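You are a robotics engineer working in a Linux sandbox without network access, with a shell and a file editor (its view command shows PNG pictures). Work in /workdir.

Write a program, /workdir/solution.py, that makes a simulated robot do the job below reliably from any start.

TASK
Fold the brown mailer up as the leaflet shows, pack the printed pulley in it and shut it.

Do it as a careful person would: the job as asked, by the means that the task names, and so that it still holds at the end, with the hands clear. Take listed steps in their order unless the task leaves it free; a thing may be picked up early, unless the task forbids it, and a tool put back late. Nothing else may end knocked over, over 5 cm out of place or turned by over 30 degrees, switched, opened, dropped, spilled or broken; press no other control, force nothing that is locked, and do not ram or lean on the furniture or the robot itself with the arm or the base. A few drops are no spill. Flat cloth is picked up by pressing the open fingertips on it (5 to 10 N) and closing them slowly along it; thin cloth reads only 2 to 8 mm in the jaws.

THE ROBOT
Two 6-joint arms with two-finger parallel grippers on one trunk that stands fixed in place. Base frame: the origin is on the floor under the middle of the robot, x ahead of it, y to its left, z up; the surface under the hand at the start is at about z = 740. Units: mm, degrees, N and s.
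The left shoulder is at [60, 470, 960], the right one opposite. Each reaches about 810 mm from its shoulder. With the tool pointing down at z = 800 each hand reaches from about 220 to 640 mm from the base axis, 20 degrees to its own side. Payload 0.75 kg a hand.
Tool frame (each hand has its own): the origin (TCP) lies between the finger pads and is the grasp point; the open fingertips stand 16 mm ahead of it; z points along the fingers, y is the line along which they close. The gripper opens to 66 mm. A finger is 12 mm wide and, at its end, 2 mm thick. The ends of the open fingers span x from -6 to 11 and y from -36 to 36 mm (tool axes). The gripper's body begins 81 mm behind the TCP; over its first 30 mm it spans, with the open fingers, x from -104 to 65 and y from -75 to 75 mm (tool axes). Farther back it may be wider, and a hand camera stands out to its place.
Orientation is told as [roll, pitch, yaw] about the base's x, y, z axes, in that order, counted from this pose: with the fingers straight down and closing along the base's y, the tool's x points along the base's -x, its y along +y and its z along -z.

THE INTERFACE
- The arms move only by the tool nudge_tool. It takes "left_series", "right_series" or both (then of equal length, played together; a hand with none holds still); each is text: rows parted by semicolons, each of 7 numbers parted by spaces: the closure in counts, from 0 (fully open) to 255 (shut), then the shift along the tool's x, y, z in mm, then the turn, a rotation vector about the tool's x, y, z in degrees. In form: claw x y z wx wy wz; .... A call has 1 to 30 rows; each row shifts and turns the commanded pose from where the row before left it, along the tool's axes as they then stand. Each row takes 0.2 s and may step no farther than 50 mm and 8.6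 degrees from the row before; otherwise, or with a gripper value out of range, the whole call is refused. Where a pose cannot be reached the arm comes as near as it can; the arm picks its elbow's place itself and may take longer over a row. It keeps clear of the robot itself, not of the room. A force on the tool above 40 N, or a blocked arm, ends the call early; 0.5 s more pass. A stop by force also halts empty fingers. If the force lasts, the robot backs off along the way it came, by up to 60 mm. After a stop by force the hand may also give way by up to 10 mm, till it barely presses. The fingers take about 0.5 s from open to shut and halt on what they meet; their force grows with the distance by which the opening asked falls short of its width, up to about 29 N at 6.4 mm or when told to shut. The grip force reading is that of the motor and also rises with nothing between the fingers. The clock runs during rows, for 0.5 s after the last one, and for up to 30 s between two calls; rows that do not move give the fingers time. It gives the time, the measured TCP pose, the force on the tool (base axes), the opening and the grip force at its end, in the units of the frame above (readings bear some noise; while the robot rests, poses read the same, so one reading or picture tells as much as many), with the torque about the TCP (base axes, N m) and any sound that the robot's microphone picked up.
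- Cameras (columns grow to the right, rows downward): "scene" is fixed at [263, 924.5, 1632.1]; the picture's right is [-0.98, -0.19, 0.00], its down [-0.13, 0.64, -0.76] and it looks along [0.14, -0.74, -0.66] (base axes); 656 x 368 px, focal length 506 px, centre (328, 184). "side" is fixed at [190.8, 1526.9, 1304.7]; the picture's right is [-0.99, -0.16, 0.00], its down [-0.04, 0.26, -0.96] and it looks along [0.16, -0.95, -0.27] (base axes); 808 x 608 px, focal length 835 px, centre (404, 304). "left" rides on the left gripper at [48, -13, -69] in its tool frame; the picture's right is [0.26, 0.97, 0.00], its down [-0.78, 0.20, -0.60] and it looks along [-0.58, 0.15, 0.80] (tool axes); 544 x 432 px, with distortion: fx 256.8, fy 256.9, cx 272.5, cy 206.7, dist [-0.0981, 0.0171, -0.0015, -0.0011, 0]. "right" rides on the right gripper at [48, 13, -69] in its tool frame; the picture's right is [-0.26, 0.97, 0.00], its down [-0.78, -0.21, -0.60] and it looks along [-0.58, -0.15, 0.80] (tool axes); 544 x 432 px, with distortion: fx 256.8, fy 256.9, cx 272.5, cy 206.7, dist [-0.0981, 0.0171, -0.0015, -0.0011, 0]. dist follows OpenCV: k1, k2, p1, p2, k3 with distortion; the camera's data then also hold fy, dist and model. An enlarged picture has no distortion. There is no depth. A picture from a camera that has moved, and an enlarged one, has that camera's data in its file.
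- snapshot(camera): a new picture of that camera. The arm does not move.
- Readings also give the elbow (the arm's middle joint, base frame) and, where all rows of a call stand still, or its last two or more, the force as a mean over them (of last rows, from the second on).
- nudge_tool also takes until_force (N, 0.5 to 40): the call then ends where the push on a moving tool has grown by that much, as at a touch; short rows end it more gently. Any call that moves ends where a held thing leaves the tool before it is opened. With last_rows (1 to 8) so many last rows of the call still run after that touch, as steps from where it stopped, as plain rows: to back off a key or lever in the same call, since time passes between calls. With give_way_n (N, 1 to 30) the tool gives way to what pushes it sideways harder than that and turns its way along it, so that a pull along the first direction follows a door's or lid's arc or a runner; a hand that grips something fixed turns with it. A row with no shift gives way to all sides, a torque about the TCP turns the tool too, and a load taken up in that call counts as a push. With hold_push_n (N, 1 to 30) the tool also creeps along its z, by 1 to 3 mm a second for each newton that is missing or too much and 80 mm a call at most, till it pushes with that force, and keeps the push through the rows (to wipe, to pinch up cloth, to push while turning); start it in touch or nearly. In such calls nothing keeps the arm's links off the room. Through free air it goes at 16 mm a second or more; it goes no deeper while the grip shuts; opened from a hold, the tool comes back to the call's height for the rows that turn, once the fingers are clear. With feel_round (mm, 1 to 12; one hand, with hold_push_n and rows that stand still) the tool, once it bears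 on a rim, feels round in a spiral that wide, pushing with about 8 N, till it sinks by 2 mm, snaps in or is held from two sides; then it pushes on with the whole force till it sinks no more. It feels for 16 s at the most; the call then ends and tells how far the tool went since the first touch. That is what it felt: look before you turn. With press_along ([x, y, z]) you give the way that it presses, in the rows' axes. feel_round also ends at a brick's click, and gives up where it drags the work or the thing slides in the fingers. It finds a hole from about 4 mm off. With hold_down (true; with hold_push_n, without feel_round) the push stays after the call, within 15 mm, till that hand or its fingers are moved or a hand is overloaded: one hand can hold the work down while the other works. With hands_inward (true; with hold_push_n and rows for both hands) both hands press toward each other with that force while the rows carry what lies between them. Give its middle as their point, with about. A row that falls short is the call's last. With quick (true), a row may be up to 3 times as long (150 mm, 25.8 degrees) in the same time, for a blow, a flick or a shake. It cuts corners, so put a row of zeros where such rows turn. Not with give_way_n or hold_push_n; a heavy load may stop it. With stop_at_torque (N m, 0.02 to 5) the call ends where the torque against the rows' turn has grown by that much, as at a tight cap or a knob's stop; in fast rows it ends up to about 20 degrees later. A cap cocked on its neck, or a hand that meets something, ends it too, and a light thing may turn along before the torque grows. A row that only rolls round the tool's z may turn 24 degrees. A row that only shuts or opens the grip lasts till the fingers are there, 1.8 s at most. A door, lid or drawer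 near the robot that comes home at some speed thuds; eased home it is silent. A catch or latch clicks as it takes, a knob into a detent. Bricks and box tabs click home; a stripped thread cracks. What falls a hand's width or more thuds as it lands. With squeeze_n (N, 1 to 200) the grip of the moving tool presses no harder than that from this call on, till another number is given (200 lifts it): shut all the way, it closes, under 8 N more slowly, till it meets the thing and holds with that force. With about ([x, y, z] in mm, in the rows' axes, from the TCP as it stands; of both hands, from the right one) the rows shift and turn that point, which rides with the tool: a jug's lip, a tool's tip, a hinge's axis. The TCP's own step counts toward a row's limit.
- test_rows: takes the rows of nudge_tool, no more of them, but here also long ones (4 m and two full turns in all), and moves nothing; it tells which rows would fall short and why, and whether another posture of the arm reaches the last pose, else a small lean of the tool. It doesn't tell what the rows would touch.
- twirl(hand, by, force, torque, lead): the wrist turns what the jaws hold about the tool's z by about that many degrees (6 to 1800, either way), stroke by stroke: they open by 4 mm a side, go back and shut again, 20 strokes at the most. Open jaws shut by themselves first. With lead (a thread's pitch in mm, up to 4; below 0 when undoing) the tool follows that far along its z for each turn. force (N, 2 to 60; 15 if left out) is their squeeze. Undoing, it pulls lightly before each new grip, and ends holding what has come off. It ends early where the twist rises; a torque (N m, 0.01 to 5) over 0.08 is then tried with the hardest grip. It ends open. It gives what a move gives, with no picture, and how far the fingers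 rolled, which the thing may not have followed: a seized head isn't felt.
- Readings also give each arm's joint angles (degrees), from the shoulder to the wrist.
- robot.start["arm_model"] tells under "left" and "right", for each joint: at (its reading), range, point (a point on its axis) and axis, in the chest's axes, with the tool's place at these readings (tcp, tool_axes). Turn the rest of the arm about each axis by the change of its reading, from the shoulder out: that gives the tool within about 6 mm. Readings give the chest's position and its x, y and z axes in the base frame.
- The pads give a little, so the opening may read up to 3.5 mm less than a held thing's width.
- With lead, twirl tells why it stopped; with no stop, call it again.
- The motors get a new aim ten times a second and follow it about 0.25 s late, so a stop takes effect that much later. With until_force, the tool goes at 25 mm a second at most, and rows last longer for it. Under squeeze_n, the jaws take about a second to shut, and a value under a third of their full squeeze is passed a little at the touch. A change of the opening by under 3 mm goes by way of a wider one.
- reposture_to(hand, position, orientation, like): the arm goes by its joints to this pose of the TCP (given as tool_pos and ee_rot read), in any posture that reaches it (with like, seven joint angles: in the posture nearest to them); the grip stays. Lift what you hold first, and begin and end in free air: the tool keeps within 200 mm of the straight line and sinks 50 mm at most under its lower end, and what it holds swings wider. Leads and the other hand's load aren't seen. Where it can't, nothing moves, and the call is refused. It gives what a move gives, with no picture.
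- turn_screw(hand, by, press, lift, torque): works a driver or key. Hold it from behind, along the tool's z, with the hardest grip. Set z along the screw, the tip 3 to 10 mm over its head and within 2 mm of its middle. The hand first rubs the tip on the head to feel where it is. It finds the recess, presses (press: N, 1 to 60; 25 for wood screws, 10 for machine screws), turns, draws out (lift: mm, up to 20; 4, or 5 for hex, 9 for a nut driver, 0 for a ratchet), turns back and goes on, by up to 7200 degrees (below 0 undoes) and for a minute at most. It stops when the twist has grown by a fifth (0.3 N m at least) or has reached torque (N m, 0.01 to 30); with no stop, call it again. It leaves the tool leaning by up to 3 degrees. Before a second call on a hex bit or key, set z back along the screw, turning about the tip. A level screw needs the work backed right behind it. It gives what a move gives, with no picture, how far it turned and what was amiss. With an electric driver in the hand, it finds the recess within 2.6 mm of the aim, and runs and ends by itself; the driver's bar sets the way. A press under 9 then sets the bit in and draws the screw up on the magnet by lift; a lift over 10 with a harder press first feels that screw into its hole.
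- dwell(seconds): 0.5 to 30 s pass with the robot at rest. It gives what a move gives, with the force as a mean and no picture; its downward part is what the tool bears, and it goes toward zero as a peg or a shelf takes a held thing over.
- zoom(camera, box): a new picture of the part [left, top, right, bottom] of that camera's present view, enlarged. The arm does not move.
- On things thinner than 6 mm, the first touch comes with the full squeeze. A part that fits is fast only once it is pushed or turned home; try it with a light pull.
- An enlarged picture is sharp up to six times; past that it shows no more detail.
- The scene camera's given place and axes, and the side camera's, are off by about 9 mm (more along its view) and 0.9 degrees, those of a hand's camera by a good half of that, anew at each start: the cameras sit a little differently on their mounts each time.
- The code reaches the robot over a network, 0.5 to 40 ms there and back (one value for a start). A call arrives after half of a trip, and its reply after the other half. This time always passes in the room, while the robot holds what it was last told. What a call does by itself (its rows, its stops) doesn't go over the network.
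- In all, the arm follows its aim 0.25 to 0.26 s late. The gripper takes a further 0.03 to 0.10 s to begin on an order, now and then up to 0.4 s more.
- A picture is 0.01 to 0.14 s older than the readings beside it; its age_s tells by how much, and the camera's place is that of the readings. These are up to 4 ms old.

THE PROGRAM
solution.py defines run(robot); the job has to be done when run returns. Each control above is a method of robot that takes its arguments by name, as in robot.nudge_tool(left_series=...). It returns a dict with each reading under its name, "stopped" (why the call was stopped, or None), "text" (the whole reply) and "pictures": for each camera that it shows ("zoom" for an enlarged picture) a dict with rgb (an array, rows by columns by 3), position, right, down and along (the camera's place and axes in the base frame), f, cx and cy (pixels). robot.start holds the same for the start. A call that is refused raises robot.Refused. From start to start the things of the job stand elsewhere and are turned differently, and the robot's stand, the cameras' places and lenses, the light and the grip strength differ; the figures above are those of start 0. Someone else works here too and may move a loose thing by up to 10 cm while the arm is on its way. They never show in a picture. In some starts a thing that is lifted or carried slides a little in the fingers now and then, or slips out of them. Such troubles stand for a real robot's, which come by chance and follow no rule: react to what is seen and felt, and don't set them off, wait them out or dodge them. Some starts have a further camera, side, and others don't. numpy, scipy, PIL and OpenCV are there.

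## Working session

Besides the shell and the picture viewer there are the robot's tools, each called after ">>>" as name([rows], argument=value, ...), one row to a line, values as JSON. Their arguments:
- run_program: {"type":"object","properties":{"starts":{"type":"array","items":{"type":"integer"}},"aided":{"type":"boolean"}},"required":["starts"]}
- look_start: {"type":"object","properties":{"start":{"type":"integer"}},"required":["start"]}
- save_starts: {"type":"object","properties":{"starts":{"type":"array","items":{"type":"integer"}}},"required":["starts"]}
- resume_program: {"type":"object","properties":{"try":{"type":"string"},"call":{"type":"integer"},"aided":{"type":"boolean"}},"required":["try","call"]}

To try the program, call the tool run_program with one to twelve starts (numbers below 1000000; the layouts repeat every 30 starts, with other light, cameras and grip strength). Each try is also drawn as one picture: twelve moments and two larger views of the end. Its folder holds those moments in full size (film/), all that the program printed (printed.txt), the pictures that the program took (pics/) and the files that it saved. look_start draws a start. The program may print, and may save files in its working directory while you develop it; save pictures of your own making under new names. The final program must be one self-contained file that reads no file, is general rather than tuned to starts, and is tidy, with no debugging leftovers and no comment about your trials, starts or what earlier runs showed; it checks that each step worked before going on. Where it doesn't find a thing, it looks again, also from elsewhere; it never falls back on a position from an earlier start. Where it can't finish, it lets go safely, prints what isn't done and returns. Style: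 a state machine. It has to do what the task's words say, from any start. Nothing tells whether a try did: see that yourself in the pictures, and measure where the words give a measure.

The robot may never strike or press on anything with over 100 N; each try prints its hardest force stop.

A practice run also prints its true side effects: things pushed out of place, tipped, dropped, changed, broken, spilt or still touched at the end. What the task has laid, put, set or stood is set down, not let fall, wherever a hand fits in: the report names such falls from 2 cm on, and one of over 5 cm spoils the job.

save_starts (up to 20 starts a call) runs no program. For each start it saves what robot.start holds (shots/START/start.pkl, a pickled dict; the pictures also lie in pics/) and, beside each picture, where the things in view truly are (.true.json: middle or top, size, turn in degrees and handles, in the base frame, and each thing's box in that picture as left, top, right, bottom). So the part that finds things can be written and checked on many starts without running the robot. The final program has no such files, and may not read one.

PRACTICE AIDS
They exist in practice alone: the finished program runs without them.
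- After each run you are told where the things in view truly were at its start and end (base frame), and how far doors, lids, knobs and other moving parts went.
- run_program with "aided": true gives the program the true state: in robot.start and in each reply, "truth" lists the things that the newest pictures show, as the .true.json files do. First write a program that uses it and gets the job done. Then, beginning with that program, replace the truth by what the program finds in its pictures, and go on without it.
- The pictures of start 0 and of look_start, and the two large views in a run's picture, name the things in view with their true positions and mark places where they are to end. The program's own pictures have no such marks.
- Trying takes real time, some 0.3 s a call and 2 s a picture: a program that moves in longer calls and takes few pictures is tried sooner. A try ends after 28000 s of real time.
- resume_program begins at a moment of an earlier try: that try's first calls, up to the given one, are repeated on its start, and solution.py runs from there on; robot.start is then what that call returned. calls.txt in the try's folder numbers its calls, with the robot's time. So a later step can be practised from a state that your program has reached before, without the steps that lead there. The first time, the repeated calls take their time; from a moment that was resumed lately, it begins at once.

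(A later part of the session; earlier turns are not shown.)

```bash
cd /workdir/dev; cat p5_job.py
```

```text
# ---------------------------------------------------------------- the job

NO_PUSH = np.zeros(3)
HIGH = 232                                      # the fingertips pass over the upright lid
EAR_IN = 68                                     # from this angle on the side wall closes over an ear


def finger_at(point, rot, toward, opening, push=NO_PUSH):
    """Pose that puts on point the tip of the finger which lies toward that direction."""
    y = rot[:, 1] * np.sign(rot[:, 1] @ toward)
    return Pose(point - y * opening / 2, rot, opening, push)


class Hands:
    """The steps of the job. Each starts with both hands above the mailer, which lies as self.box tells."""

    def __init__(self, body):
        self.body, self.arms, self.box = body, body.arms, None
        self.latched = set()

    def go(self, hand, way, step=25.0, rest=0, **options):
        self.body.move({hand: way}, step, rest, **options)

    def travel(self, goals, height=HIGH):
        """Brings hands to their poses: up to at least this height over the table, across and down."""
        ways = {}
        for hand, goal in goals.items():
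            arm = self.arms[hand]
            level = max(arm.aim[0][2], goal.tip[2], TABLE_Z + height)
            start = Pose(vec(*arm.aim[0][:2], level), arm.aim[1])
            above = Pose(vec(*goal.tip[:2], level), goal.rot, goal.opening)
            ways[hand] = [Pose(push=NO_PUSH), start] + arm.way_round(start, above) + [goal]
            arm.trim = np.zeros(6)
        self.body.move(ways, 30)

    def press(self, hand, way, step=8.0):
        """Moves one hand against the card while the other, if it holds the card down, pushes back."""
        way, holder = way if isinstance(way, list) else [way], self.arms[OTHER[hand]]
        ways, down = {hand: way}, holder.push[2]
        if down < -5:
            ways[holder.name] = [Pose(push=None if p.push is None else vec(*-0.7 * p.push[:2], down)) for p in way]
        self.body.move(ways, step)
        if down < -5 and holder.pose[0][2] < holder.aim[0][2] - 12:
            raise Trouble("the hand that held the mailer slid off")

    def follow(self, hand, poses, limit=10):
        """Goes from pose to pose against the card, making up for how far the soft arm gives."""
        arm = self.arms[hand]
        for pose in poses:
            felt = arm.felt
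            pose.push = felt * min(1, limit / (np.linalg.norm(felt) + 1e-9))
            self.press(hand, pose)
            rep('f%s' % (self.box.axes.T @ arm.felt), hand)

    def hold(self, hand, u, v, lean, x, opening=0, height=75):
        """Presses the card to the table."""
        box, s = self.box, SIDE[hand]
        self.travel({hand: Pose(box.at(u, s * v, 16), box.tool(0, s * lean, (x[0], s * x[1])), opening)}, height)
        self.go(hand, [Pose(box.at(u, s * v, 5)), Pose(push=-15 * UP)], 4)

    def hold_side(self, hand):
        self.hold(hand, 0, 155, 45, (0, 1), 60)

    def let_go(self):
        """Sets the pulley down if it is held, frees the card and backs both hands off."""
        for hand, arm in self.arms.items():
            if arm.claw == claw_for(0) and arm.opening > 15:
                self.body.lower(hand, TABLE_Z + 12)
            self.go(hand, Pose(opening=min(arm.opening + 20, 66), push=NO_PUSH), rest=3, squeeze_n=200)
            if arm.aim[0][2] < TABLE_Z + HIGH - 10:
                self.go(hand, Pose(arm.aim[0] - 55 * arm.aim[1][:, 2]), 12)
        clear = TABLE_Z + HIGH + 30
        self.body.move({h: Pose(vec(*arm.aim[0][:2], clear), opening=66) for h, arm in self.arms.items()}, 15)

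    def move_mailer(self, place):
        """Slides the mailer over the table, by its front wall if that is up."""
        box = self.box
        if box.angles["front"] < 70:
            return self.drag(place)
        hand, way = "left" if box.place[1] + place[1] > -60 else "right", []
        self.take_front(hand)
        for f in np.linspace(0.2, 1, 5):
            self.box = Mailer(box.place + (place - box.place) * f, box.angles)
            way.append(self.on_front(hand))
        self.go(hand, way, 10)
        self.leave_front(hand)

    def drag(self, place):
        """Slides the flat blank with a fingertip of each hand; the fingertips creep a little on it."""
        box = self.box
        u = np.clip(350 - box.place[0], 0, 150)

        def on(box, s, z, force=0, pull=NO_PUSH):
            rot = Mailer(box.place / 3).tool(0, s * 25, (0, s))
            return Pose(box.at(u, s * 68, z), rot, 0, vec(*np.clip(pull[:2], -4, 4), -force))

        self.travel({h: on(box, s, 14) for h, s in SIDE.items()}, 40)
        self.body.move({h: [on(box, s, 5), on(box, s, 5, 5)] for h, s in SIDE.items()}, 4)
        with_creep = (place - box.place) * vec(1.12, 1.12, 1.4)
        between = [Mailer(box.place + with_creep * f, box.angles) for f in np.linspace(0.2, 1, 5)]
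        for b in between:
            self.body.move({h: on(b, s, 5, 5, self.arms[h].felt) for h, s in SIDE.items()}, 8); rep('drag')
        rep('dragged')
        self.body.move({h: [on(between[-1], s, z) for z in (5, 20)] for h, s in SIDE.items()}, 3)
        self.box = Mailer(place, box.angles)

    def lift_edge(self, hand, panel, u, v, goal, force, height=75):
        """Presses a fingertip on the cut edge of a flat panel and lifts it by friction."""
        box, s, arm = self.box, SIDE[hand], self.arms[hand]
        rot, out = box.tool(0, s * 20, (-1, 0)), box.axes[:, 1] * s
        length = v - abs(PANELS[panel][1][1])

        def on_edge(angle, force, shift, lead=0):
            b = box.folded({panel: angle})
            push = force * b.frame(panel)[0] @ vec(0, -s, 0.15)
            return finger_at(b.at(u, s * v, MID + lead, panel) + shift, rot, out, 66, push)

        for _ in range(5):
            self.travel({hand: on_edge(0, 0, 12 * out + 10 * UP)}, height)
            self.go(hand, on_edge(0, 0, 5 * out + 4 * UP), 4)
            self.body.settle(hand, 1.0)
            self.go(hand, [on_edge(0, 0, 5 * out - UP), Pose(push=-4 * UP)], 3)
            low = (arm.pose[0] - on_edge(0, 0, 0).tip) * UP
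            rep('table %s' % low[2], hand)
            way = [on_edge(0, 0, 5 * out + low), on_edge(0, 3, low), on_edge(0, force, low - out)]
            self.press(hand, [Pose(p.tip, push=p.push - 3 * UP) for p in way], 3)
            shift = arm.pose[0] - on_edge(0, 0, 0).tip
            rep('edge %s' % (box.axes.T @ shift), hand)
            angle, foot = 0, arm.pose[0][2]
            for _ in range(14):
                lag = box.folded({panel: angle}).frame(panel)[0].T @ (arm.aim[0] - arm.pose[0])
                if angle > goal or np.linalg.norm(lag[:2]) > 10:
                    break
                self.press(hand, on_edge(angle + 6, force, shift, np.clip(lag[2], 0, 12)), 2)
                angle = np.degrees(np.arcsin(np.clip((arm.pose[0][2] - foot) / length, 0, 1)))
                if 12 < angle < 20:
                    self.body.robot.dwell(seconds=3)
            rep('%.0f' % angle, hand)
            self.press(hand, [Pose(push=NO_PUSH), on_edge(angle, 0, 14 * out + 8 * UP)], 8)
            rep('released', hand)
            if angle > goal - 5 or shift @ out < -7:
                return
        raise Trouble("the %s did not come up" % panel)

    def grip(self, hand, what):
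        """Shuts the fingers and checks that card is between them."""
        self.go(hand, Pose(opening=0), rest=3)
        rep('grip %g' % self.arms[hand].opening, hand)
        if not 1 < self.arms[hand].opening < 6:
            raise Trouble("the %s is not in the grip" % what)

    def raise_by_ear(self, hand, wall, angle, skew, rest, bend=55):
        """Takes a flat wall by its ear and bends it to this angle, so that it rests a little raised."""
        box, s, e = self.box, SIDE[hand], PANELS[wall][2][0]
        ear, start = hand + " " + wall + " ear", box.angles[wall]

        def on_ear(angle, v, opening):
            b = box.folded({ear: bend, wall: angle})
            across = tool_axes([-e * sind(skew), -s * cosd(skew), 0], x=[-1, 0, 0])
            return Pose(b.at(e * 76, s * v, MID, ear), b.frame(ear)[0] @ across, opening)

        self.hold(OTHER[hand], e * 30, 10, 40, (-1, 0))
        if box.at(e * 76, s * 136, 0, ear)[2] < TABLE_Z + 13:
            self.lift_edge(hand, ear, e * 76, 136, 40, 7)
        rot, out = on_ear(0, 110, 40).rot, box.axes[:, 1] * s
        beside, *under = (finger_at(box.at(e * 76, s * v, z), rot, out, 44) for v, z in ((146, 22), (146, 8), (130, 7)))
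        self.travel({hand: beside}, 22)
        self.go(hand, under + [on_ear(start, 110, 44)], 8)
        self.grip(hand, ear)
        self.go(hand, [on_ear(a, 110, 0) for a in np.linspace(start, angle, 12)[1:]])
        rep('raised', hand)
        self.go(hand, [on_ear(a, 110, 0) for a in np.linspace(angle, rest + 2, 6)[1:]])
        self.go(hand, Pose(opening=40), rest=3)
        flat = box.folded({wall: rest, ear: 0})
        self.go(hand, [on_ear(rest + 2, 155, 40), Pose(flat.at(e * 72, s * 115, 60, ear), rot, 0)], rest=2)
        self.go(hand, [Pose(flat.at(e * 72, s * 122, z, ear)) for z in (25, 12, 0, 0, 12, 50)], 12)
        self.box = box.folded({wall: rest - 3, ear: 10}); rep('flat', hand)

    def raise_front(self, hand):
        self.raise_by_ear(hand, "front", 56, 15, 22)

    def fold_front(self, hand):
        """Pushes the raised front wall far past upright and holds it there, as it springs back."""
        box, s = self.box, SIDE[hand]
        self.hold(OTHER[hand], 28, 20, 42, (-1, 0))

        def behind(angle, gap=0):
            b, steep = box.folded({"front": angle}), box.folded({"front": max(angle, 85)})
            overlap = np.interp(angle, [20, 60], [11, 15])
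            point = b.at(-107, s * 45, -1, "front") + steep.frame("front")[0] @ vec(overlap, 0, -gap)
            opening = np.interp(angle, [60, 120], [66, 36])
            return finger_at(point, box.tool(-3, s * 10, (0, -s)), -box.axes[:, 0], opening)

        start = box.angles["front"]
        self.travel({hand: behind(start, 8)})
        self.follow(hand, [behind(a) for a in (start, 35, 50, 65, 80, 100, 120, 135, 145, 146) if a >= start])
        self.body.robot.dwell(seconds=30)
        self.press(hand, [behind(a) for a in (140, 120, 100, 85)] + [Pose(behind(85).tip + 35 * UP)], 12)
        self.box = box.folded({"front": 85}); rep('front')

    def fold_back(self, hand, raiser):
        """Swings the back wall and lid up by a wing, far past upright, and holds them there."""
        box, s, wing = self.box, SIDE[hand], hand + " wing"

        def on_wing(angle, v=95, opening=0):
            b = box.folded({"back": angle, "lid": np.interp(angle, [12, 35, 100, 160], [0, 6, 4, -9]),
                            wing: np.interp(angle, [12, 40, 105, 146], [32, 8, 5, -14])})
            skew = np.interp(angle, [15, 38], [4, 22])
            across = tool_axes([-sind(skew), -s * cosd(skew), 0], x=[1, 0, 0])
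            return Pose(b.at(186, s * v, MID, wing), b.frame(wing)[0] @ across, opening)

        def under(angle, v, below, opening=40):
            b = box.folded({"back": angle, "lid": np.interp(angle, [12, 35], [0, 6])})
            swing = turn([0, 0, s * np.interp(angle, [20, 45], [35, 0])])
            return finger_at(b.at(186, s * v, -below, wing), swing @ on_wing(angle).rot, -UP, opening)

        start = box.angles["back"]
        if start < 25:
            self.raise_by_ear(raiser, "back", 46, 27, 16)
            self.travel({h: Pose(box.at(-55, k * 165, 150), box.tool(0, k * 15, (-0.4, k * 0.9)))
                         for h, k in SIDE.items()}, 0)
        self.travel({hand: under(12, 140, 18) if start < 45 else on_wing(start, 140, 50)})
        self.hold(OTHER[hand], -24, 50, 15, (1, 0))
        if start < 45:
            self.go(hand, [under(12, 103, 18), under(20, 100, 12), under(30, 97, 6), under(38, 95, 2), under(45, 95, 2)]
                    + [under(45, 95, -2, opening) for opening in (30, 20, 10, 4)], 10)
        else:
            self.go(hand, on_wing(start, opening=50), 10)
        self.grip(hand, wing)
        self.go(hand, [on_wing(a) for a in np.linspace(max(start, 47), 85, 9)]); rep(85, hand)
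        self.go(hand, [on_wing(a) for a in range(80, 39, -5)])
        self.hold_side(OTHER[hand]); rep('held', hand)
        self.go(hand, [on_wing(a) for a in range(45, 141, 5)]); rep(140, hand)
        self.follow(hand, [on_wing(a) for a in (150, 160, 160)], 8)
        self.body.robot.dwell(seconds=30)
        self.press(hand, [Pose(push=NO_PUSH)] + [on_wing(a) for a in range(155, 84, -5)], 25)
        self.go(hand, Pose(opening=60), rest=3)
        self.go(hand, on_wing(85, 150, 60))
        self.box = box.folded({"back": 82}); rep('back')

    def fold_ears(self, hand):
        self.hold_side(OTHER[hand])
        for wall in ("back", "front"):
            if self.box.angles["%s %s ear" % (hand, wall)] <= EAR_IN:
                self.fold_ear(hand, wall)

    def fold_ear(self, hand, wall):
        """Pushes an ear of this upright wall inward, far enough for it to stay."""
        box, s, e = self.box, SIDE[hand], PANELS[wall][2][0]
        ear = hand + " " + wall + " ear"

        def behind(angle, gap=6):
            return Pose(box.folded({ear: angle}).at(e * 70, s * 124, -gap, ear), box.tool(0, s * 53, (-1, 0)), 0)

        self.travel({hand: Pose(box.at(e * 80, s * 155, 22), behind(0).rot, 0)}, 70)
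        self.go(hand, behind(0, 25))
        self.follow(hand, [behind(a) for a in (15, 40, 65, 90, 110, 130, 145, 145)], 5)
        self.body.robot.dwell(seconds=3)
        self.press(hand, [Pose(push=NO_PUSH)] + [behind(a, 10) for a in (125, 100, 75, 50)])
        self.go(hand, Pose(box.at(e * 25, s * 160, 40)))
        self.box = box.folded({ear: 80}); rep(ear)

    def right_walls(self, hand):
        """Pushes the front and back walls upright again."""
        box, s = self.box, SIDE[hand]
        rot = box.tool(0, s * 53, (-1, 0))

        def front(angle, v=76):
            return Pose(box.folded({"front": angle}).at(-92, s * v, -8, "front"), rot, 0)

        def back(angle, v=104):
            return Pose(box.folded({"back": angle}).at(160, s * v, -8, "lid"), rot, 0)

        self.hold_side(OTHER[hand])
        self.travel({hand: front(62, 160)}, 40)
        self.go(hand, front(62), 15)
        self.follow(hand, [front(a) for a in (82, 92)], 3)
        self.press(hand, [Pose(push=NO_PUSH), front(70), front(70, 165)], 15)
        self.go(hand, [back(95, 165), back(62, 165), back(62)])
        self.go(hand, back(97), 8); rep('pushed', hand)
        self.go(hand, [back(72), back(72, 165)], 10); rep('righted', hand)
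        self.box = box.folded({"front": 85, "back": 88})

    def on_front(self, hand, z=32, tilt=0, opening=0, force=0):
        """The grip on the front wall; with a tilt it lifts the front and the far side off the table."""
        box, s = self.box, SIDE[hand]
        off_wing = -9 if box.angles[hand + " wing"] > 40 else 0
        rot = box.tool(off_wing + tilt / 2, s * (23 + tilt / 2), (0, -s))
        return Pose(box.at(tilt / 2 - 54, s * 47, z + 108 * sind(tilt)), rot, opening, -force * UP)

    def take_front(self, hand):
        """Holds the mailer by its front wall."""
        self.travel({hand: self.on_front(hand, 66, opening=34)}, 85)
        self.go(hand, self.on_front(hand, opening=34), 12)
        self.body.settle(hand, 1.0)
        self.grip(hand, "front wall")

    def leave_front(self, hand):
        self.go(hand, [self.on_front(hand), self.on_front(hand, opening=30)], rest=3)
        self.go(hand, [self.on_front(hand, 85, opening=30), Pose(self.box.at(-40, SIDE[hand] * 190, 85))])

    def fold_side(self, hand):
        """Gets under a side wall while the other hand tilts the mailer, and rolls it over the ears."""
        box, s, other = self.box, SIDE[hand], OTHER[hand]
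        outer, top, inner = (hand + " " + n for n in ("outer", "top", "inner"))
        out = box.axes[:, 1] * s

        def under(rise):
            twist, lean, slope, overlap, gap = (np.interp(rise, [20, 88], ends)
                                                for ends in ((90, 0), (45, 26), (56, 88), (20, 28), (5, 2)))
            edge = box.folded({outer: rise}).at(-12, s * 200, 0, outer)
            tip = edge + box.folded({outer: slope}).frame(outer)[0] @ vec(0, -s * overlap, -gap)
            return Pose(tip, box.tool(np.interp(lean, [26, 45], [0, 6]), s * lean, (cosd(twist), s * sind(twist))), 0)

        def behind(rise, gap=3):
            point = box.folded({outer: rise}).at(-15, s * 126, 0, outer)
            return finger_at(point + gap * out, box.tool(0, s * 26, (1, 0)), out, 66)

        def pushing(over, bend, r, lean, backing):
            point = box.folded({outer: 90, top: over, inner: bend}).at(-15, s * (148 + r), -1, inner)
            rot = box.tool(np.interp(lean, [0, 25], [-3, 0]), s * lean, (1, 0))
            return finger_at(point, rot, -out, np.clip((box.at(0, s * backing, 0) - point) @ out / cosd(lean), 0, 66))

        self.take_front(other)
        if box.angles[top] + box.angles[inner] < 50 or box.angles[outer] < 25:
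            self.travel({hand: Pose(box.at(-12, s * 222, 10), under(0).rot, 0)})
            self.go(other, self.on_front(other, tilt=13), 8); rep('tilted')
            self.go(hand, [Pose(box.at(-12, s * v, 7)) for v in (210, 190)], 10)
            raising = [under(a) for a in (18, 30, 45, 60, 75, 90)]
            rolling = [(15, 10, 25, 26, 0), (35, 10, 26, 26, 120), (60, 10, 27, 26, 116), (88, 12, 29, 24, 106)]
        else:
            self.travel({hand: behind(box.angles[outer], 25)})
            raising = [behind(a) for a in np.linspace(box.angles[outer], 92, 4)]
            rolling = [(88, 12, 29, 20, 92)]
        rolling += [(96, 28, 32, 14, 94), (96, 45, 42, 4, 93)]
        self.go(other, [self.on_front(other), self.on_front(other, force=11)], 8); rep('down')
        self.follow(hand, raising, 6)
        self.follow(hand, [pushing(*p) for p in rolling], 8)
        self.body.clicks = 0
        pinched = self.pinch_side(hand)
        self.leave_front(other)
        if not pinched:
            raise Trouble("the %s side wall did not roll in" % hand)
        self.box = box.folded({outer: 90, top: 90, inner: 90})
        self.press_home(hand)
        if self.body.clicks >= 2:
            self.latched.add(hand)

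    def pinch_side(self, hand):
        """Pinches the rolled wall together and draws its tabs down into their slots."""
        box, s, arm = self.box, SIDE[hand], self.arms[hand]
        for lean in range(3, 19):
            u, upright = 0.8 * lean - 17, box.tool(-lean, 0, (1, 0))
            if arm.stretch(box.at(u, s * 85, 6), upright) < REACH:
                break
        self.press(hand, Pose(box.at(u, s * 73, 7), upright, 40, -2 * UP)); rep('low', hand)
        for _ in range(5):
            self.go(hand, Pose(box.at(u, s * 84, 5), upright, 14, NO_PUSH), 3, rest=2, squeeze_n=24); fine('half', hand)
            if arm.opening > 20:
                break
            self.go(hand, Pose(box.at(u, s * 85, 16)), 3)
            self.go(hand, Pose(opening=0), rest=4); fine('pinched', hand)
            if arm.opening < 5:
                break
            self.go(hand, Pose(), rest=3, squeeze_n=8)
            self.go(hand, [Pose(box.at(u, s * 85, 6), push=-14 * UP), Pose(), Pose(), Pose(push=NO_PUSH)], 1.5); fine('dragged', hand)
            if self.body.clicks >= 2:
                break
        pinched = 5 <= arm.opening <= 20
        self.go(hand, Pose(opening=36 if pinched else 66), rest=3, squeeze_n=200); fine('open', hand)
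        self.go(hand, [Pose(box.at(-15, s * 85, 80)), Pose(), Pose(box.at(-20, s * 110, 85))], 15)
        fine('side', hand)
        return pinched

    def press_home(self, hand):
        """Presses the top of a rolled wall level."""
        box, s = self.box, SIDE[hand]
        self.travel({hand: Pose(box.at(-45, s * 110, 85), box.tool(-12, 0, (0, -s)), 0)}, 0)
        for v in (84, 82):
            self.go(hand, Pose(box.at(-12, s * v, 63)), 15)
            self.body.settle(hand, 1.0)
            self.go(hand, [Pose(box.at(-12, s * v, 57)), Pose(push=-16 * UP)], 3, rest=2); fine('home', hand)
            self.go(hand, [Pose(push=NO_PUSH), Pose(box.at(-12, s * v, 70))], 12)
        self.go(hand, Pose(box.at(-45, s * 110, 85)), 12); fine('rim', hand)

    def fold_wing(self, hand):
        """Bends a wing of the upright lid inward while the other hand holds the far side wall."""
        box, s, wing, other = self.box, SIDE[hand], hand + " wing", OTHER[hand]

        def on_side(z, opening, force=0):
            return Pose(box.at(-27, -s * 85, z), box.tool(-15, 0, (1, 0)), opening, -force * UP)

        def on_wing(angle, u=180, opening=0):
            b = box.folded({wing: angle, "lid": box.angles["lid"] + np.interp(angle, [100, 150], [0, 4])})
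            across = tool_axes([-cosd(18), -s * sind(18), 0], x=[0, s, 0])
            return Pose(b.at(u, s * 110, MID, wing), b.frame(wing)[0] @ across, opening)

        start = box.angles[wing]
        self.travel({other: on_side(70, 40)}, 85)
        self.go(other, on_side(36, 40), 12)
        self.body.settle(other, 1.0)
        self.go(other, [on_side(36, 0), on_side(36, 0, 11)], rest=2)
        self.travel({hand: on_wing(start, 212, 40)}, 165)
        self.go(hand, on_wing(start, opening=40), 12)
        self.body.settle(hand, 1.0)
        self.grip(hand, wing)
        self.go(hand, [on_wing(a) for a in np.linspace(start, 165, 25)]); rep('peak', hand)
        self.body.robot.dwell(seconds=10)
        self.go(hand, [on_wing(a) for a in range(155, 94, -10)])
        self.go(hand, Pose(opening=24), rest=3)
        self.go(hand, [on_wing(95, 215, 24), Pose(box.at(-20, s * 150, 165))])
        self.go(other, [on_side(36, 0), on_side(36, 30), on_side(75, 30)], 15)
        self.box = box.folded({wing: 92}); rep(wing)

    def before_pulley(self, hand, pulley, distance):
        """The pose, this far short of its grasp, from which the hand takes the pulley most easily."""
        arm, laid = self.arms[hand], self.box.tool(-33, 0, (-1, 0))

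        def ease(rot):
            q, miss = arm.solve(pulley, rot, np.r_[arm.aim_q[:3], 0, 60, 0])
            u, v, _ = self.box.local(pulley - 110 * rot[:, 2])
            from_lid = np.hypot(u - 54, max(abs(v) - 80, 0))
            return min(q[4], 35) - abs(q[3]) / 20 - miss - max(arm.stretch(pulley, rot), 560) + min(from_lid, 105)

        rot = max((turn([0, 0, yaw]) @ laid for yaw in range(-90, 91, 15)), key=ease)
        return Pose(pulley + rot @ vec(distance / 5, 0, 9 - distance) + 22 * UP, rot, 66)

    def pack(self, hand, pulley):
        """Takes the pulley, carries it low over the table and sets it down on the mailer's floor."""
        box, s, arm = self.box, SIDE[hand], self.arms[hand]
        laid = box.tool(-33, 0, (-1, 0))
        grasp = laid @ vec(0, 0, 9) + 22 * UP
        on_pulley = pulley + arm.aim[1] @ vec(0, 0, 9) + 22 * UP
        self.go(hand, Pose(on_pulley - 20 * arm.aim[1][:, 2]), 12)
        self.go(hand, Pose(on_pulley), 8)
        self.body.settle(hand)
        self.go(hand, Pose(opening=0), rest=3); rep('pulley %g' % arm.opening, hand)
        if arm.opening < 15:
            raise Trouble("the pulley is not in the grip")
        u, v, _ = box.local(pulley)
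        self.travel({hand: Pose(box.at(u, s * max(s * v, 215), 19) + on_pulley - pulley, arm.aim[1])}, 0)
        self.travel({hand: Pose(box.at(-28, s * 190, 19) + grasp, laid)}, 0)
        over_wall = ((-28, 150, 19), (-28, 140, 66), (-28, 0, 66), (-8, 0, 58), (5, 0, 25))
        self.go(hand, [Pose(box.at(u, s * v, z) + grasp) for u, v, z in over_wall]); rep('over %g' % arm.opening, hand)
        self.go(hand, [Pose(box.at(5, 0, 4) + grasp), Pose(push=-2 * UP)], 5)
        if arm.opening < 15:
            raise Trouble("the pulley slipped out of the grip")
        self.go(hand, Pose(opening=64, push=NO_PUSH), rest=3)
        self.go(hand, [Pose(box.at(-5, 0, 50)), Pose(box.at(-32, 0, 90))], 15); rep('packed', hand)

    def hold_rim(self, hand):
        """Presses the mailer to the table by the top of a side wall."""
        box, s = self.box, SIDE[hand]
        self.travel({hand: Pose(box.at(5, s * 120, 80), box.tool(0, s * 48, (-1, 0)), 0)})
        self.go(hand, Pose(box.at(5, s * 84.5, 66)))
        self.body.settle(hand)
        self.go(hand, [Pose(box.at(5, s * 84.5, 56)), Pose(push=-15 * UP)], 3); rep('rim', hand)

    def leave_rim(self, hand):
        box, s = self.box, SIDE[hand]
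        self.go(hand, [Pose(push=NO_PUSH), Pose(box.at(5, s * 88, 70)), Pose(box.at(5, s * 130, 90))], 12)

    def fold_flap(self, hand):
        """Bends the tuck flap of the upright lid forward."""
        box, s = self.box, SIDE[hand]

        def on_flap(angle, v=60, opening=0, play=0):
            b = box.folded({"flap": angle, "lid": box.angles["lid"] + min(angle / 6, 6)})
            rot = b.folded({"flap": angle + play}).frame("flap")[0]
            across = tool_axes([-sind(6), -s * cosd(6), 0], x=[1, 0, 0])
            return Pose(b.at(236, s * v, MID, "flap"), rot @ across, opening)

        start = box.angles["flap"]
        self.hold_rim(OTHER[hand])
        self.travel({hand: on_flap(start, 130, 40)})
        self.go(hand, on_flap(start, opening=40), 12)
        self.body.settle(hand, 1.0)
        self.grip(hand, "flap")
        self.go(hand, [on_flap(a, play=4) for a in np.linspace(start, 91, 16)]); rep('peak', hand)
        self.body.robot.dwell(seconds=5)
        self.go(hand, [on_flap(a) for a in (80, 65, 52)])
        self.go(hand, Pose(opening=24), rest=3)
        self.go(hand, on_flap(52, 125, 24))
        self.leave_rim(OTHER[hand])
        self.box = box.folded({"flap": 51}); rep('flap')

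    def tuck_in(self, hand):
        """Swings the lid down with its flap bent in behind the front wall, and presses it shut."""
        box, s = self.box.folded({"back": 88}), SIDE[hand]
        ahead, opening = box.axes[:, 0], 47

        def leaning(lean):
            return box.tool(lean, s * np.interp(lean, [-10, 20], [14, 28]), (0, -s))

        def astride(lid, flap, gap=0):
            """One finger on the flap and the other on the lid."""
            lean = 92 - lid - np.degrees(np.arcsin(32 * sind(flap) / opening))
            u = np.interp(lid, [58, 70], [245, 240])
            point = box.folded({"lid": lid, "flap": flap}).at(u, -s * 38, -gap, "flap")
            return finger_at(point, leaning(np.clip(lean, -14, 20)), -ahead, opening)

        def on_lid(lid, u, gap=0):
            return finger_at(box.folded({"lid": lid}).at(u, -s * 38, -gap, "lid"), leaning(-14), ahead, opening)

        lid, flap = self.box.angles["lid"] + self.box.angles["back"] - 88, self.box.angles["flap"]
        self.hold_rim(OTHER[hand])
        self.travel({hand: astride(lid, flap, 10) if lid < 66 else on_lid(lid, 186, 15)})
        self.body.settle(hand, 1.0)
        if lid < 66:
            way = ((0, 0), (12, 78), (14, 93), (17, 103), (22, 108), (28, 110),
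                   (35, 111), (42, 112), (49, 112), (55, 112), (58, 112))
            self.follow(hand, [astride(max(a, lid + 5), max(b, flap + 5)) for a, b in way]); rep('before')
            self.follow(hand, [astride(64, 110), astride(70, 104), on_lid(73, 176)]); rep('in')
        self.follow(hand, [on_lid(a, 186) for a in (77, 82, 87, 90, 92, 93)])
        self.body.robot.dwell(seconds=10)
        if self.arms[hand].pose[0][2] < on_lid(87, 186).tip[2]:
            self.latched.add("lid")
        self.press(hand, on_lid(91, 186, 40), 8); rep('shut')
        self.leave_rim(OTHER[hand])
        self.box = box.folded({"lid": 90, "flap": 90})
```

```bash
cd /workdir/dev; cat p1_arm.py p4_box.py
```

```text
"""Folds the roll-end mailer as its leaflet shows, packs the pulley in it and shuts it.

The job is a state machine (class Job):

    begin -> survey -> plan -> choose -> act -> look -> choose -> ... -> end
    trouble in any state -> recover -> begin        too many troubles -> give_up

choose picks the first step that the pictures do not show as done, so a step that failed is done again.
Units are mm, degrees and N.
"""

import re
from collections import Counter
from contextlib import suppress

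import cv2
import numpy as np
from scipy.ndimage import map_coordinates
from scipy.optimize import least_squares
from scipy.spatial.transform import Rotation

# ---------------------------------------------------------------- geometry helpers

HANDS = ("left", "right")
SIDE = {"left": 1, "right": -1}
OTHER = {"left": "right", "right": "left"}
TABLE_Z = 740.0
UP = np.array([0.0, 0.0, 1.0])
TOOL_DOWN = np.diag([-1.0, 1.0, -1.0])


def vec(*values):
    return np.array(values, float)


def unit(v):
    return np.asarray(v, float) / np.linalg.norm(v)


def cosd(a):
    return np.cos(np.radians(a))


def sind(a):
    return np.sin(np.radians(a))


def cross(a, b):
    return a[..., [1, 2, 0]] * b[..., [2, 0, 1]] - a[..., [2, 0, 1]] * b[..., [1, 2, 0]]


def turn(rotvec):
    """Rotation matrix of a rotation vector in degrees."""
    w = np.radians(np.asarray(rotvec, float))
    angle = np.sqrt(w @ w)
    if angle < 1e-12:
        return np.eye(3)
    x, y, z = w / angle
    k = np.array([[0, -z, y], [z, 0, -x], [-y, x, 0]])
    return np.eye(3) + np.sin(angle) * k + (1 - np.cos(angle)) * k @ k


def turned(matrices, vectors):
    return (matrices @ vectors[..., None])[..., 0]


def turn_of(matrix):
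    return np.degrees(Rotation.from_matrix(matrix).as_rotvec())


def nearest_rotation(matrix):
    return Rotation.from_matrix(matrix).as_matrix()


def tool_axes(z, x=None, y=None):
    """Tool orientation with the fingers along z and its x (or y) as near as can be to the given one."""
    z = unit(z)
    if x is None:
        x = cross(np.asarray(y, float), z)
    x = np.asarray(x, float)
    x = unit(x - z * (x @ z))
    return np.column_stack([x, cross(z, x), z])


# ---------------------------------------------------------------- arms

TIP = vec(4.0, 0.0, 15.5)                       # middle of the fingertips, tool frame
WRIST_TO_TIP = vec(4.0, 0.0, 215.5)
REACH = 585.0                                   # from the shoulder to the wrist, with a margin
JOINTS = [0, 1, 3, 4, 5, 6]                     # the third reading is no real joint
STIFFNESS = vec(43, 265, 227, 78, 37, 10.4)     # N m per radian
FRICTION_LAG = vec(0.30, 0.60, 0.50, 0.15, 0.17, 0.35)   # degrees
SAG = vec(0, 0.125, 0.125, 0.6, 0.8, 0)         # degrees per N m of the arm's own weight
LINK_MASS = vec(0.8, 0.8, 0.3, 0.4, 0.7)
# Spread of the unknowns: joint zeros, shift and tilt of the arm's foot, flex under its weight.
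ERROR_SPREAD = vec(1, 1, 1, 3, 3, 4, 4, 4, 2, 0.4, 0.4, 0.1, 0.001, 0.08, 0.15, 0.4, 0.4, 0.001)


def claw_for(opening):
    return int(round(np.clip(255 * (1 - opening / 66), 0, 255)))


class Arm:
    """One arm: kinematics, the errors of its readings, and what it was last told."""

    def __init__(self, name, start):
        model = start["arm_model"][name]
        chest = vec(0, 0, round(start["chest position"][2]))
        self.name = name
        self.zero = np.array(model["at"])[JOINTS]
        self.limits = np.array(model["range"])[JOINTS]
        self.points = np.array(model["point"])[JOINTS] + chest
        self.axes = np.array([unit(a) for a in np.array(model["axis"])[JOINTS]])
        self.tool = nearest_rotation(np.array(model["tool_axes"]).T)
        self.tip = np.array(model["tcp"]) + chest + self.tool @ TIP
        self.shoulder = self.points[1]
        self.errors = np.zeros(len(ERROR_SPREAD))
        self.mount, self.mount_share = None, 0
        self.q = self.zero.copy()
        self.read(start)
        self.claw = claw_for(self.opening)
        self.adopt_reading()
        self.trim = np.zeros(6)

    def chain(self, q):
        """Fingertip, tool axes, joint places and joint axes at these joint angles."""
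        rot, shift, points, axes = np.eye(3), np.zeros(3), [], []
        for point, axis, angle in zip(self.points, self.axes, q - self.zero):
            points.append(rot @ point + shift)
            axes.append(rot @ axis)
            rot = rot @ turn(axis * angle)
            shift = points[-1] - rot @ point
        return rot @ self.tip + shift, rot @ self.tool, np.array(points), np.array(axes)

    @staticmethod
    def weight_torque(tip, rot, points, axes):
        centres = np.vstack([(points[1:5] + points[2:6]) / 2, tip - rot @ vec(14, 0, 115)])
        carried = np.triu(np.ones((6, 5)), -1) * LINK_MASS
        lever = carried @ centres - carried.sum(1)[:, None] * points
        return 9.81e-3 * (cross(lever, -UP) * axes).sum(1)

    def true_pose(self, q, errors=None):
        """Where fingertip and tool really are when the joints read q."""
        e = self.errors if errors is None else errors
        tip, rot = self.chain(q + e[:6] + e[12:] * self.weight_torque(*self.chain(q)))[:2]
        tilt = turn(e[9:12])
        return self.shoulder + tilt @ (tip - self.shoulder) + e[6:9], tilt @ rot

    def learn(self, errors):
        self.errors = errors
        self.aim = self.true_pose(self.aim_q)

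    def camera_pose(self, q, errors=None):
        tip, rot = self.true_pose(q, errors)
        return tip + rot @ (self.mount[0] - TIP), rot @ self.mount[1]

    def solve(self, tip, rot, q, pose_of=None):
        """Joint readings near q that give this pose, and how far short they fall (mm)."""
        pose_of = pose_of or self.true_pose
        for _ in range(40):
            at, axes_at = pose_of(q)[:2]
            miss = np.r_[tip - at, 200 * np.radians(turn_of(rot @ axes_at.T))]
            if np.linalg.norm(miss) < 0.03:
                break
            at, _, points, axes = self.chain(q)
            jac = np.r_[cross(axes, at - points).T, 200 * axes.T]
            step = np.degrees(np.linalg.solve(jac.T @ jac + 20 * np.eye(6), jac.T @ miss))
            q = np.clip(q + step * min(1, 15 / np.abs(step).max()), *self.limits.T)
        return q, np.linalg.norm(miss)

    def stretch(self, tip, rot):
        """How far the arm has to reach; below the shoulder it does not get as far."""
        wrist = tip - rot @ WRIST_TO_TIP - self.shoulder
        return np.linalg.norm(wrist) + 0.25 * max(-wrist[2], 0)

    def within_reach(self, tip, rot):
        """These tool axes, leaned toward the shoulder as far as the arm needs to reach tip."""
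        for _ in range(80):
            if self.stretch(tip, rot) < REACH:
                break
            rot = turn(unit(cross(rot[:, 2], tip - self.shoulder))) @ rot
        return rot

    def way_round(self, start, goal):
        """Poses on the straight line between two poses, the wrist turning within its limits."""
        q0 = self.solve(start.tip, self.within_reach(start.tip, start.rot), self.aim_q)[0]
        rot = self.within_reach(goal.tip, goal.rot)
        found = [self.solve(goal.tip, rot, np.r_[q0[:3], 0, 60, roll]) for roll in (-110, 0, 110)]
        q1 = min(found, key=lambda f: f[1] + (f[0][4] < 0))[0]
        count = int(np.abs(q1 - q0)[3:].max() // 30) + 1
        return [Pose(start.tip + (goal.tip - start.tip) * f, self.true_pose(q0 + (q1 - q0) * f)[1], goal.opening)
                for f in np.arange(1, count) / count] + [goal]

    def read(self, reply):
        n = self.name
        self.read_rot = Rotation.from_euler("xyz", reply[n + "_ee_rot"], degrees=True).as_matrix() @ TOOL_DOWN
        self.read_tcp = np.array(reply[n + "_tool_pos"], float)
        self.q = np.array(reply[n + "_joint angles"], float)[JOINTS]
        self.opening = reply[n + "_opening"]

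    def adopt_reading(self):
        """After a stop the robot takes the measured pose as its command."""
        at, axes_at = self.chain(self.q - SAG * self.weight_torque(*self.chain(self.q)))[:2]
        self.command = (at - axes_at @ TIP, axes_at)
        self.aim_q = self.q.copy()
        self.aim = self.true_pose(self.q)
        self.slack = np.zeros(6)
        self.push = np.zeros(3)

    @property
    def pose(self):
        return self.true_pose(self.q)

    @property
    def felt(self):
        """The force that the fingertip exerts, from how far the soft joints lag behind their aim."""
        at, _, points, axes = self.chain(self.q)
        levers = cross(axes, at - points)
        give = levers.T @ (levers / STIFFNESS[:, None]) / 1000 + 0.5 * np.eye(3)
        return self.push + np.linalg.solve(give, self.aim[0] - self.pose[0])

    def row_to(self, tip, rot, claw, push):
        """The row that brings the fingertip to this pose, pushing with this force (N)."""
        q, _ = self.solve(tip, rot, self.aim_q)
        self.slack = np.clip(self.slack + (q - self.aim_q) / 0.08, -1, 1)
        at, axes_at, points, axes = self.chain(q)
        torque = cross(axes, at - points) @ push / 1000
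        lead = (FRICTION_LAG * self.slack - SAG * self.weight_torque(at, axes_at, points, axes)
                + np.degrees(torque / STIFFNESS) + self.trim)
        at, axes_at = self.chain(np.clip(q + lead, *(self.limits + vec(0.5, -0.5)).T))[:2]
        tcp = at - axes_at @ TIP
        last_tcp, last_rot = self.command
        step = np.round(np.r_[last_rot.T @ (tcp - last_tcp), turn_of(last_rot.T @ axes_at)], 3)
        step[3:] *= min(1, 8.55 / (np.linalg.norm(step[3:]) + 1e-9))
        self.command = (tcp, last_rot @ turn(step[3:]))
        self.aim, self.aim_q, self.claw, self.push = (tip, rot), q, claw, push
        return "%d " % claw + " ".join("%.3f" % s for s in step)


class Trouble(Exception):
    """A step did not go as planned."""


class Pose:
    """Aim for a hand: fingertip, tool axes, opening (mm) and push (N); None keeps what it was."""

    def __init__(self, tip=None, rot=None, opening=None, push=None):
        self.tip, self.rot, self.opening, self.push = tip, rot, opening, push


class Body:
    """Moves both hands through fingertip poses in the room's true coordinates."""

    def __init__(self, robot):
        self.robot = robot
        self.arms = {h: Arm(h, robot.start) for h in HANDS}
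        self.reply, self.clicks = robot.start, 0

    def take(self, reply):
        self.reply = reply
        self.clicks += str(reply.get("heard")).count("click")
        for arm in self.arms.values():
            arm.read(reply)

    def reposture(self, hand, tcp, rot, **options):
        """Takes a hand by its joints to this pose, as the robot itself reads it."""
        angles = Rotation.from_matrix(rot @ TOOL_DOWN).as_euler("xyz", degrees=True)
        self.take(self.robot.reposture_to(hand=hand, position=tcp.tolist(), orientation=angles.tolist(), **options))
        arm = self.arms[hand]
        arm.adopt_reading()
        if not self.reply["stopped"]:
            arm.command = (tcp, rot)

    def anchor(self):
        """A stop leaves the commanded poses only roughly known, so they are set anew where the hands are."""
        for hand, arm in self.arms.items():
            arm.adopt_reading()
            with suppress(self.robot.Refused):
                self.reposture(hand, *arm.command, like=self.reply[hand + "_joint angles"]); note('anchored', hand, self.reply["stopped"])

    def move(self, ways, step=25.0, rest=0, **options):
        """Plays each hand's poses, leg by leg together."""
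        ways = {h: w if isinstance(w, list) else [w] for h, w in ways.items()}
        rows = {h: [] for h in ways}
        last = {h: (*self.arms[h].aim, self.arms[h].claw, self.arms[h].push) for h in ways}
        for leg in range(max(map(len, ways.values()))):
            goal, count = {}, 1
            for h, way in ways.items():
                p = way[leg] if leg < len(way) else Pose()
                wanted = (p.tip, p.rot, None if p.opening is None else claw_for(p.opening), p.push)
                tip, rot, claw, push = (old if new is None else new for old, new in zip(last[h], wanted))
                goal[h] = (tip, self.arms[h].within_reach(tip, rot), claw, push)
                count = max(count, np.linalg.norm(goal[h][0] - last[h][0]) / step,
                            np.linalg.norm(turn_of(last[h][1].T @ goal[h][1])) / 7.5,
                            np.linalg.norm(goal[h][3] - last[h][3]) / 6)
            count = int(np.ceil(count))
            for h in ways:
                (tip0, rot0, _, push0), (tip1, rot1, claw, push1) = last[h], goal[h]
                swing = turn_of(rot0.T @ rot1)
                rows[h] += [(tip0 + (tip1 - tip0) * f, rot0 @ turn(swing * f), claw, push0 + (push1 - push0) * f)
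                            for f in np.arange(1, count + 1) / count]
            last = goal
        self.play({h: r + r[-1:] * rest for h, r in rows.items()}, options)

    def play(self, rows, options):
        """Sends the rows. A jolt on a hand that only bears down is no reason to give up."""
        count = max(map(len, rows.values()))
        bearing = {h: rows.get(h, [(*arm.aim, arm.claw, arm.push)] * count)
                   for h, arm in self.arms.items() if arm.push[2] < -10}
        first = jolts = 0
        while first < count:
            series = {h + "_series": "; ".join(self.arms[h].row_to(*row) for row in r[first:first + 30])
                      for h, r in rows.items()}
            self.take(self.robot.nudge_tool(**series, **options))
            stop, short = self.reply["stopped"], [key for key in self.reply if "out of reach" in key]
            if short and not stop:
                raise Trouble(short[0])
            if not stop:
                first += 30
                continue
            self.anchor()
            where, jolts = re.search(r"row (\d+) \((\w+) hand", stop), jolts + 1
            note('STOP', stop[:60])
            harmless = where and (self.arms[where[2]].opening > 1 if "left the tool" in stop else where[2] in bearing)
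            if not harmless or jolts > 2:
                raise Trouble(stop)
            first, rows = min(first + int(where[1]), count) - 1, {**rows, **bearing}
            if any(np.linalg.norm(r[first][0] - self.arms[h].pose[0]) > 30 for h, r in rows.items()):
                raise Trouble(stop)
            rows = {h: [(*r[first][:3], r[first][3] * f) for f in (0.25, 0.5, 0.75)] + r[first:]
                    for h, r in rows.items()}
            first, count, bearing = 0, count - first + 3, {h: rows[h] for h in bearing}

    def lower(self, hand, z):
        """Lowers the hand till it bears on something, to this height at most."""
        with suppress(Trouble):
            self.move({hand: Pose(vec(*self.arms[hand].aim[0][:2], z))}, 4, until_force=8)

    def settle(self, hand, tolerance=0.7):
        """In free air, trims the command till the fingertip rests on its aim."""
        arm = self.arms[hand]
        for _ in range(4):
            if np.linalg.norm(arm.aim[0] - arm.pose[0]) < tolerance:
                break
            miss = arm.aim_q - arm.q
            overshot = miss * arm.slack < 0
            arm.trim = np.clip(arm.trim + np.clip(miss, -0.3, 0.3) * np.where(overshot, 0.3, 0.8), -0.6, 0.6)
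            arm.slack = np.where(np.abs(miss) > 0.07, np.sign(miss), arm.slack)
            self.move({hand: Pose()})

# ---------------------------------------------------------------- the mailer

# The blank's own frame: origin under the middle of its floor, u toward the lid, v to the left.
MID = 1.5                                       # half the card's thickness; the creases lie there


def mirrored(half):
    return half + [(u, -v) for u, v in half[::-1] if v]


def blank_panels():
    """For each panel: its parent, a point of its crease, the way it runs from there, its outline."""
    panels = {
        "floor": ("table", (54.2, 0), (-1, 0), mirrored([(-54, 88.4), (54.2, 88.4)])),
        "front": ("floor", (-54, 0), (-1, 0),
                  mirrored([(-97, 0), (-98, 4.5), (-101, 8.3), (-107, 10.3), (-107, 85), (-54, 85)])),
        "back": ("floor", (54.2, 0), (1, 0), mirrored([(54.2, 85), (107.1, 85)])),
        "lid": ("back", (107.1, 0), (1, 0), mirrored([(107.1, 77.3), (211.6, 77.3)])),
        "flap": ("lid", (211.6, 0), (1, 0),
                 mirrored([(211.6, 72.5), (238, 72.3), (247, 70), (254, 64.5), (258, 58), (259, 50)]))}
    ear = [(105, 85), (103.5, 112), (90.5, 136), (62, 136), (58.3, 132), (56.5, 85)]
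    for hand, s in SIDE.items():
        for name, parent, crease, outline in (
                ("front ear", "front", 85, [(-u, v) for u, v in ear]),
                ("back ear", "back", 85, ear[::-1]),
                ("outer", "floor", 88.4, [(-55.5, 88.4), (-55.5, 141.3), (55.5, 141.3), (55.5, 88.4)]),
                ("top", hand + " outer", 141.3, [(-51, 141.3), (-50.5, 148), (50.5, 148), (51, 141.3)]),
                ("inner", hand + " top", 148, [(-50.5, 148), (-48.5, 200), (48.5, 200), (50.5, 148)]),
                ("wing", "lid", 77.3,
                 [(110, 77.3), (114.8, 91), (123, 101), (134, 110), (155, 121.5), (191, 121.5), (205, 77.3)])):
            panels[hand + " " + name] = (parent, (0, s * crease), (0, s), [(u, s * v) for u, v in outline][::s])
    return panels


PANELS = blank_panels()
NAMES = list(PANELS)
CORNERS = [np.array([(u, v, MID) for u, v in PANELS[name][3]]) for name in NAMES]
MAP_CORNER = vec(-120, -215)


def panel_map():
    """The number of the panel on each square millimetre of the flat blank, or -1."""
    numbers = np.full((390, 430), -1, np.int16)
    for number, name in enumerate(NAMES):
        corners = (np.array(PANELS[name][3]) - MAP_CORNER)[:, ::-1]
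        cv2.fillPoly(numbers, [np.round(corners * 8).astype(np.int32)], number, shift=3)
    return numbers


PANEL_MAP = panel_map()


def panel_at(points):
    cells = np.clip(points[..., :2] - MAP_CORNER + 0.5, 0, vec(*PANEL_MAP.shape) - 1).astype(int)
    return PANEL_MAP[cells[..., 0], cells[..., 1]]


def panel_edges():
    """Points along the panels' edges: panel number, place on the flat blank, the way out of the panel."""
    rows = []
    for number, corners in enumerate(CORNERS):
        sense = np.sign(cross(corners, np.roll(corners, -1, 0))[:, 2].sum())
        for a, b in zip(corners, np.roll(corners, -1, 0)):
            count = int(np.linalg.norm(b - a) / 4.5)
            for point in a + (b - a) * (np.arange(count)[:, None] + 0.5) / max(count, 1):
                on_tab = abs(point[1]) > 199 and 15 < abs(point[0]) < 42
                if not on_tab:
                    rows.append((number, point, sense * cross(unit(b - a), UP)))
    return [np.array(column) for column in zip(*rows)]


EDGE_PANEL, EDGE_POINT, EDGE_OUT = panel_edges()


class Mailer:
    """Where the mailer lies (x, y, yaw) and how far each crease is folded."""

    def __init__(self, place, angles=None):
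        self.place = np.array(place, float)
        self.angles = dict(angles or {name: 0.0 for name in PANELS})
        self.axes = turn([0, 0, place[2]])
        self.frames = {"table": (self.axes, vec(place[0], place[1], TABLE_Z))}

    def folded(self, angles):
        return Mailer(self.place, {**self.angles, **angles})

    def frame(self, name):
        """The turn and shift that take this panel from the flat blank to where it is now."""
        if name not in self.frames:
            parent, crease, way, _ = PANELS[name]
            rot, shift = self.frame(parent)
            fold, pivot = turn(self.angles[name] * vec(way[1], -way[0], 0)), vec(*crease, MID)
            self.frames[name] = rot @ fold, shift + rot @ (pivot - fold @ pivot)
        return self.frames[name]

    def at(self, u, v, z, panel="floor"):
        """Where the point is now that lies at u, v, z while the blank is flat and rides on this panel."""
        rot, shift = self.frame(panel)
        return rot @ vec(u, v, z) + shift

    def local(self, point):
        return (point - self.at(0, 0, 0)) @ self.axes

    def tool(self, lean_u, lean_v, x):
        """Tool axes with the wrist leaning toward u and v by these degrees and x near that way."""
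        return self.axes @ tool_axes(-vec(*np.tan(np.radians([lean_u, lean_v])), 1), x=[*x, 0])

    def all_frames(self):
        return [np.array(column) for column in zip(*map(self.frame, NAMES))]

    def first_hit(self, eye, points):
        """Where the rays from eye through points first meet a panel (1 is at the point), and which."""
        rots, shifts = self.all_frames()
        start, rays = ((eye - shifts)[:, None] @ rots), (points - eye) @ rots
        share = (MID - start[..., 2]) / (rays[..., 2] + 1e-9)
        met = (panel_at(start + rays * share[..., None]) == np.arange(len(NAMES))[:, None]) & (share > 0)
        share = np.where(met, share, np.inf)
        return share.min(0), share.argmin(0)

    def edges_from(self, eye):
        """The edge points in sight: panel, flat place, place, tangent, and whether they are on the outline."""
        rots, shifts = (a[EDGE_PANEL] for a in self.all_frames())
        middles, outs = turned(rots, EDGE_POINT) + shifts, turned(rots, EDGE_OUT)
        tangents = cross(rots[:, :, 2], outs)
        beside = cross(tangents, middles - eye)
        sense = np.sign((beside * outs).sum(1, keepdims=True))
        beside *= sense / (np.linalg.norm(beside, axis=1, keepdims=True) + 1e-9)
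        face = MID * np.sign((beside * rots[:, :, 2]).sum(1, keepdims=True))
        points = middles + face * rots[:, :, 2]
        seen = (1 - self.first_hit(eye, points)[0]) * np.linalg.norm(points - eye, axis=1) < 2
        (near, _), (far, behind) = (self.first_hit(eye, points + gap * beside) for gap in (1.5, 5))
        level = np.abs((self.all_frames()[0][behind, :, 2] * rots[:, :, 2]).sum(1)) > 0.98
        seen &= ~(level & (np.abs(far - 1) < 0.04))
        outline = np.isinf(np.minimum(near, far))
        return [a[seen] for a in (EDGE_PANEL, EDGE_POINT + face * UP, points, tangents * sense, outline)]
```

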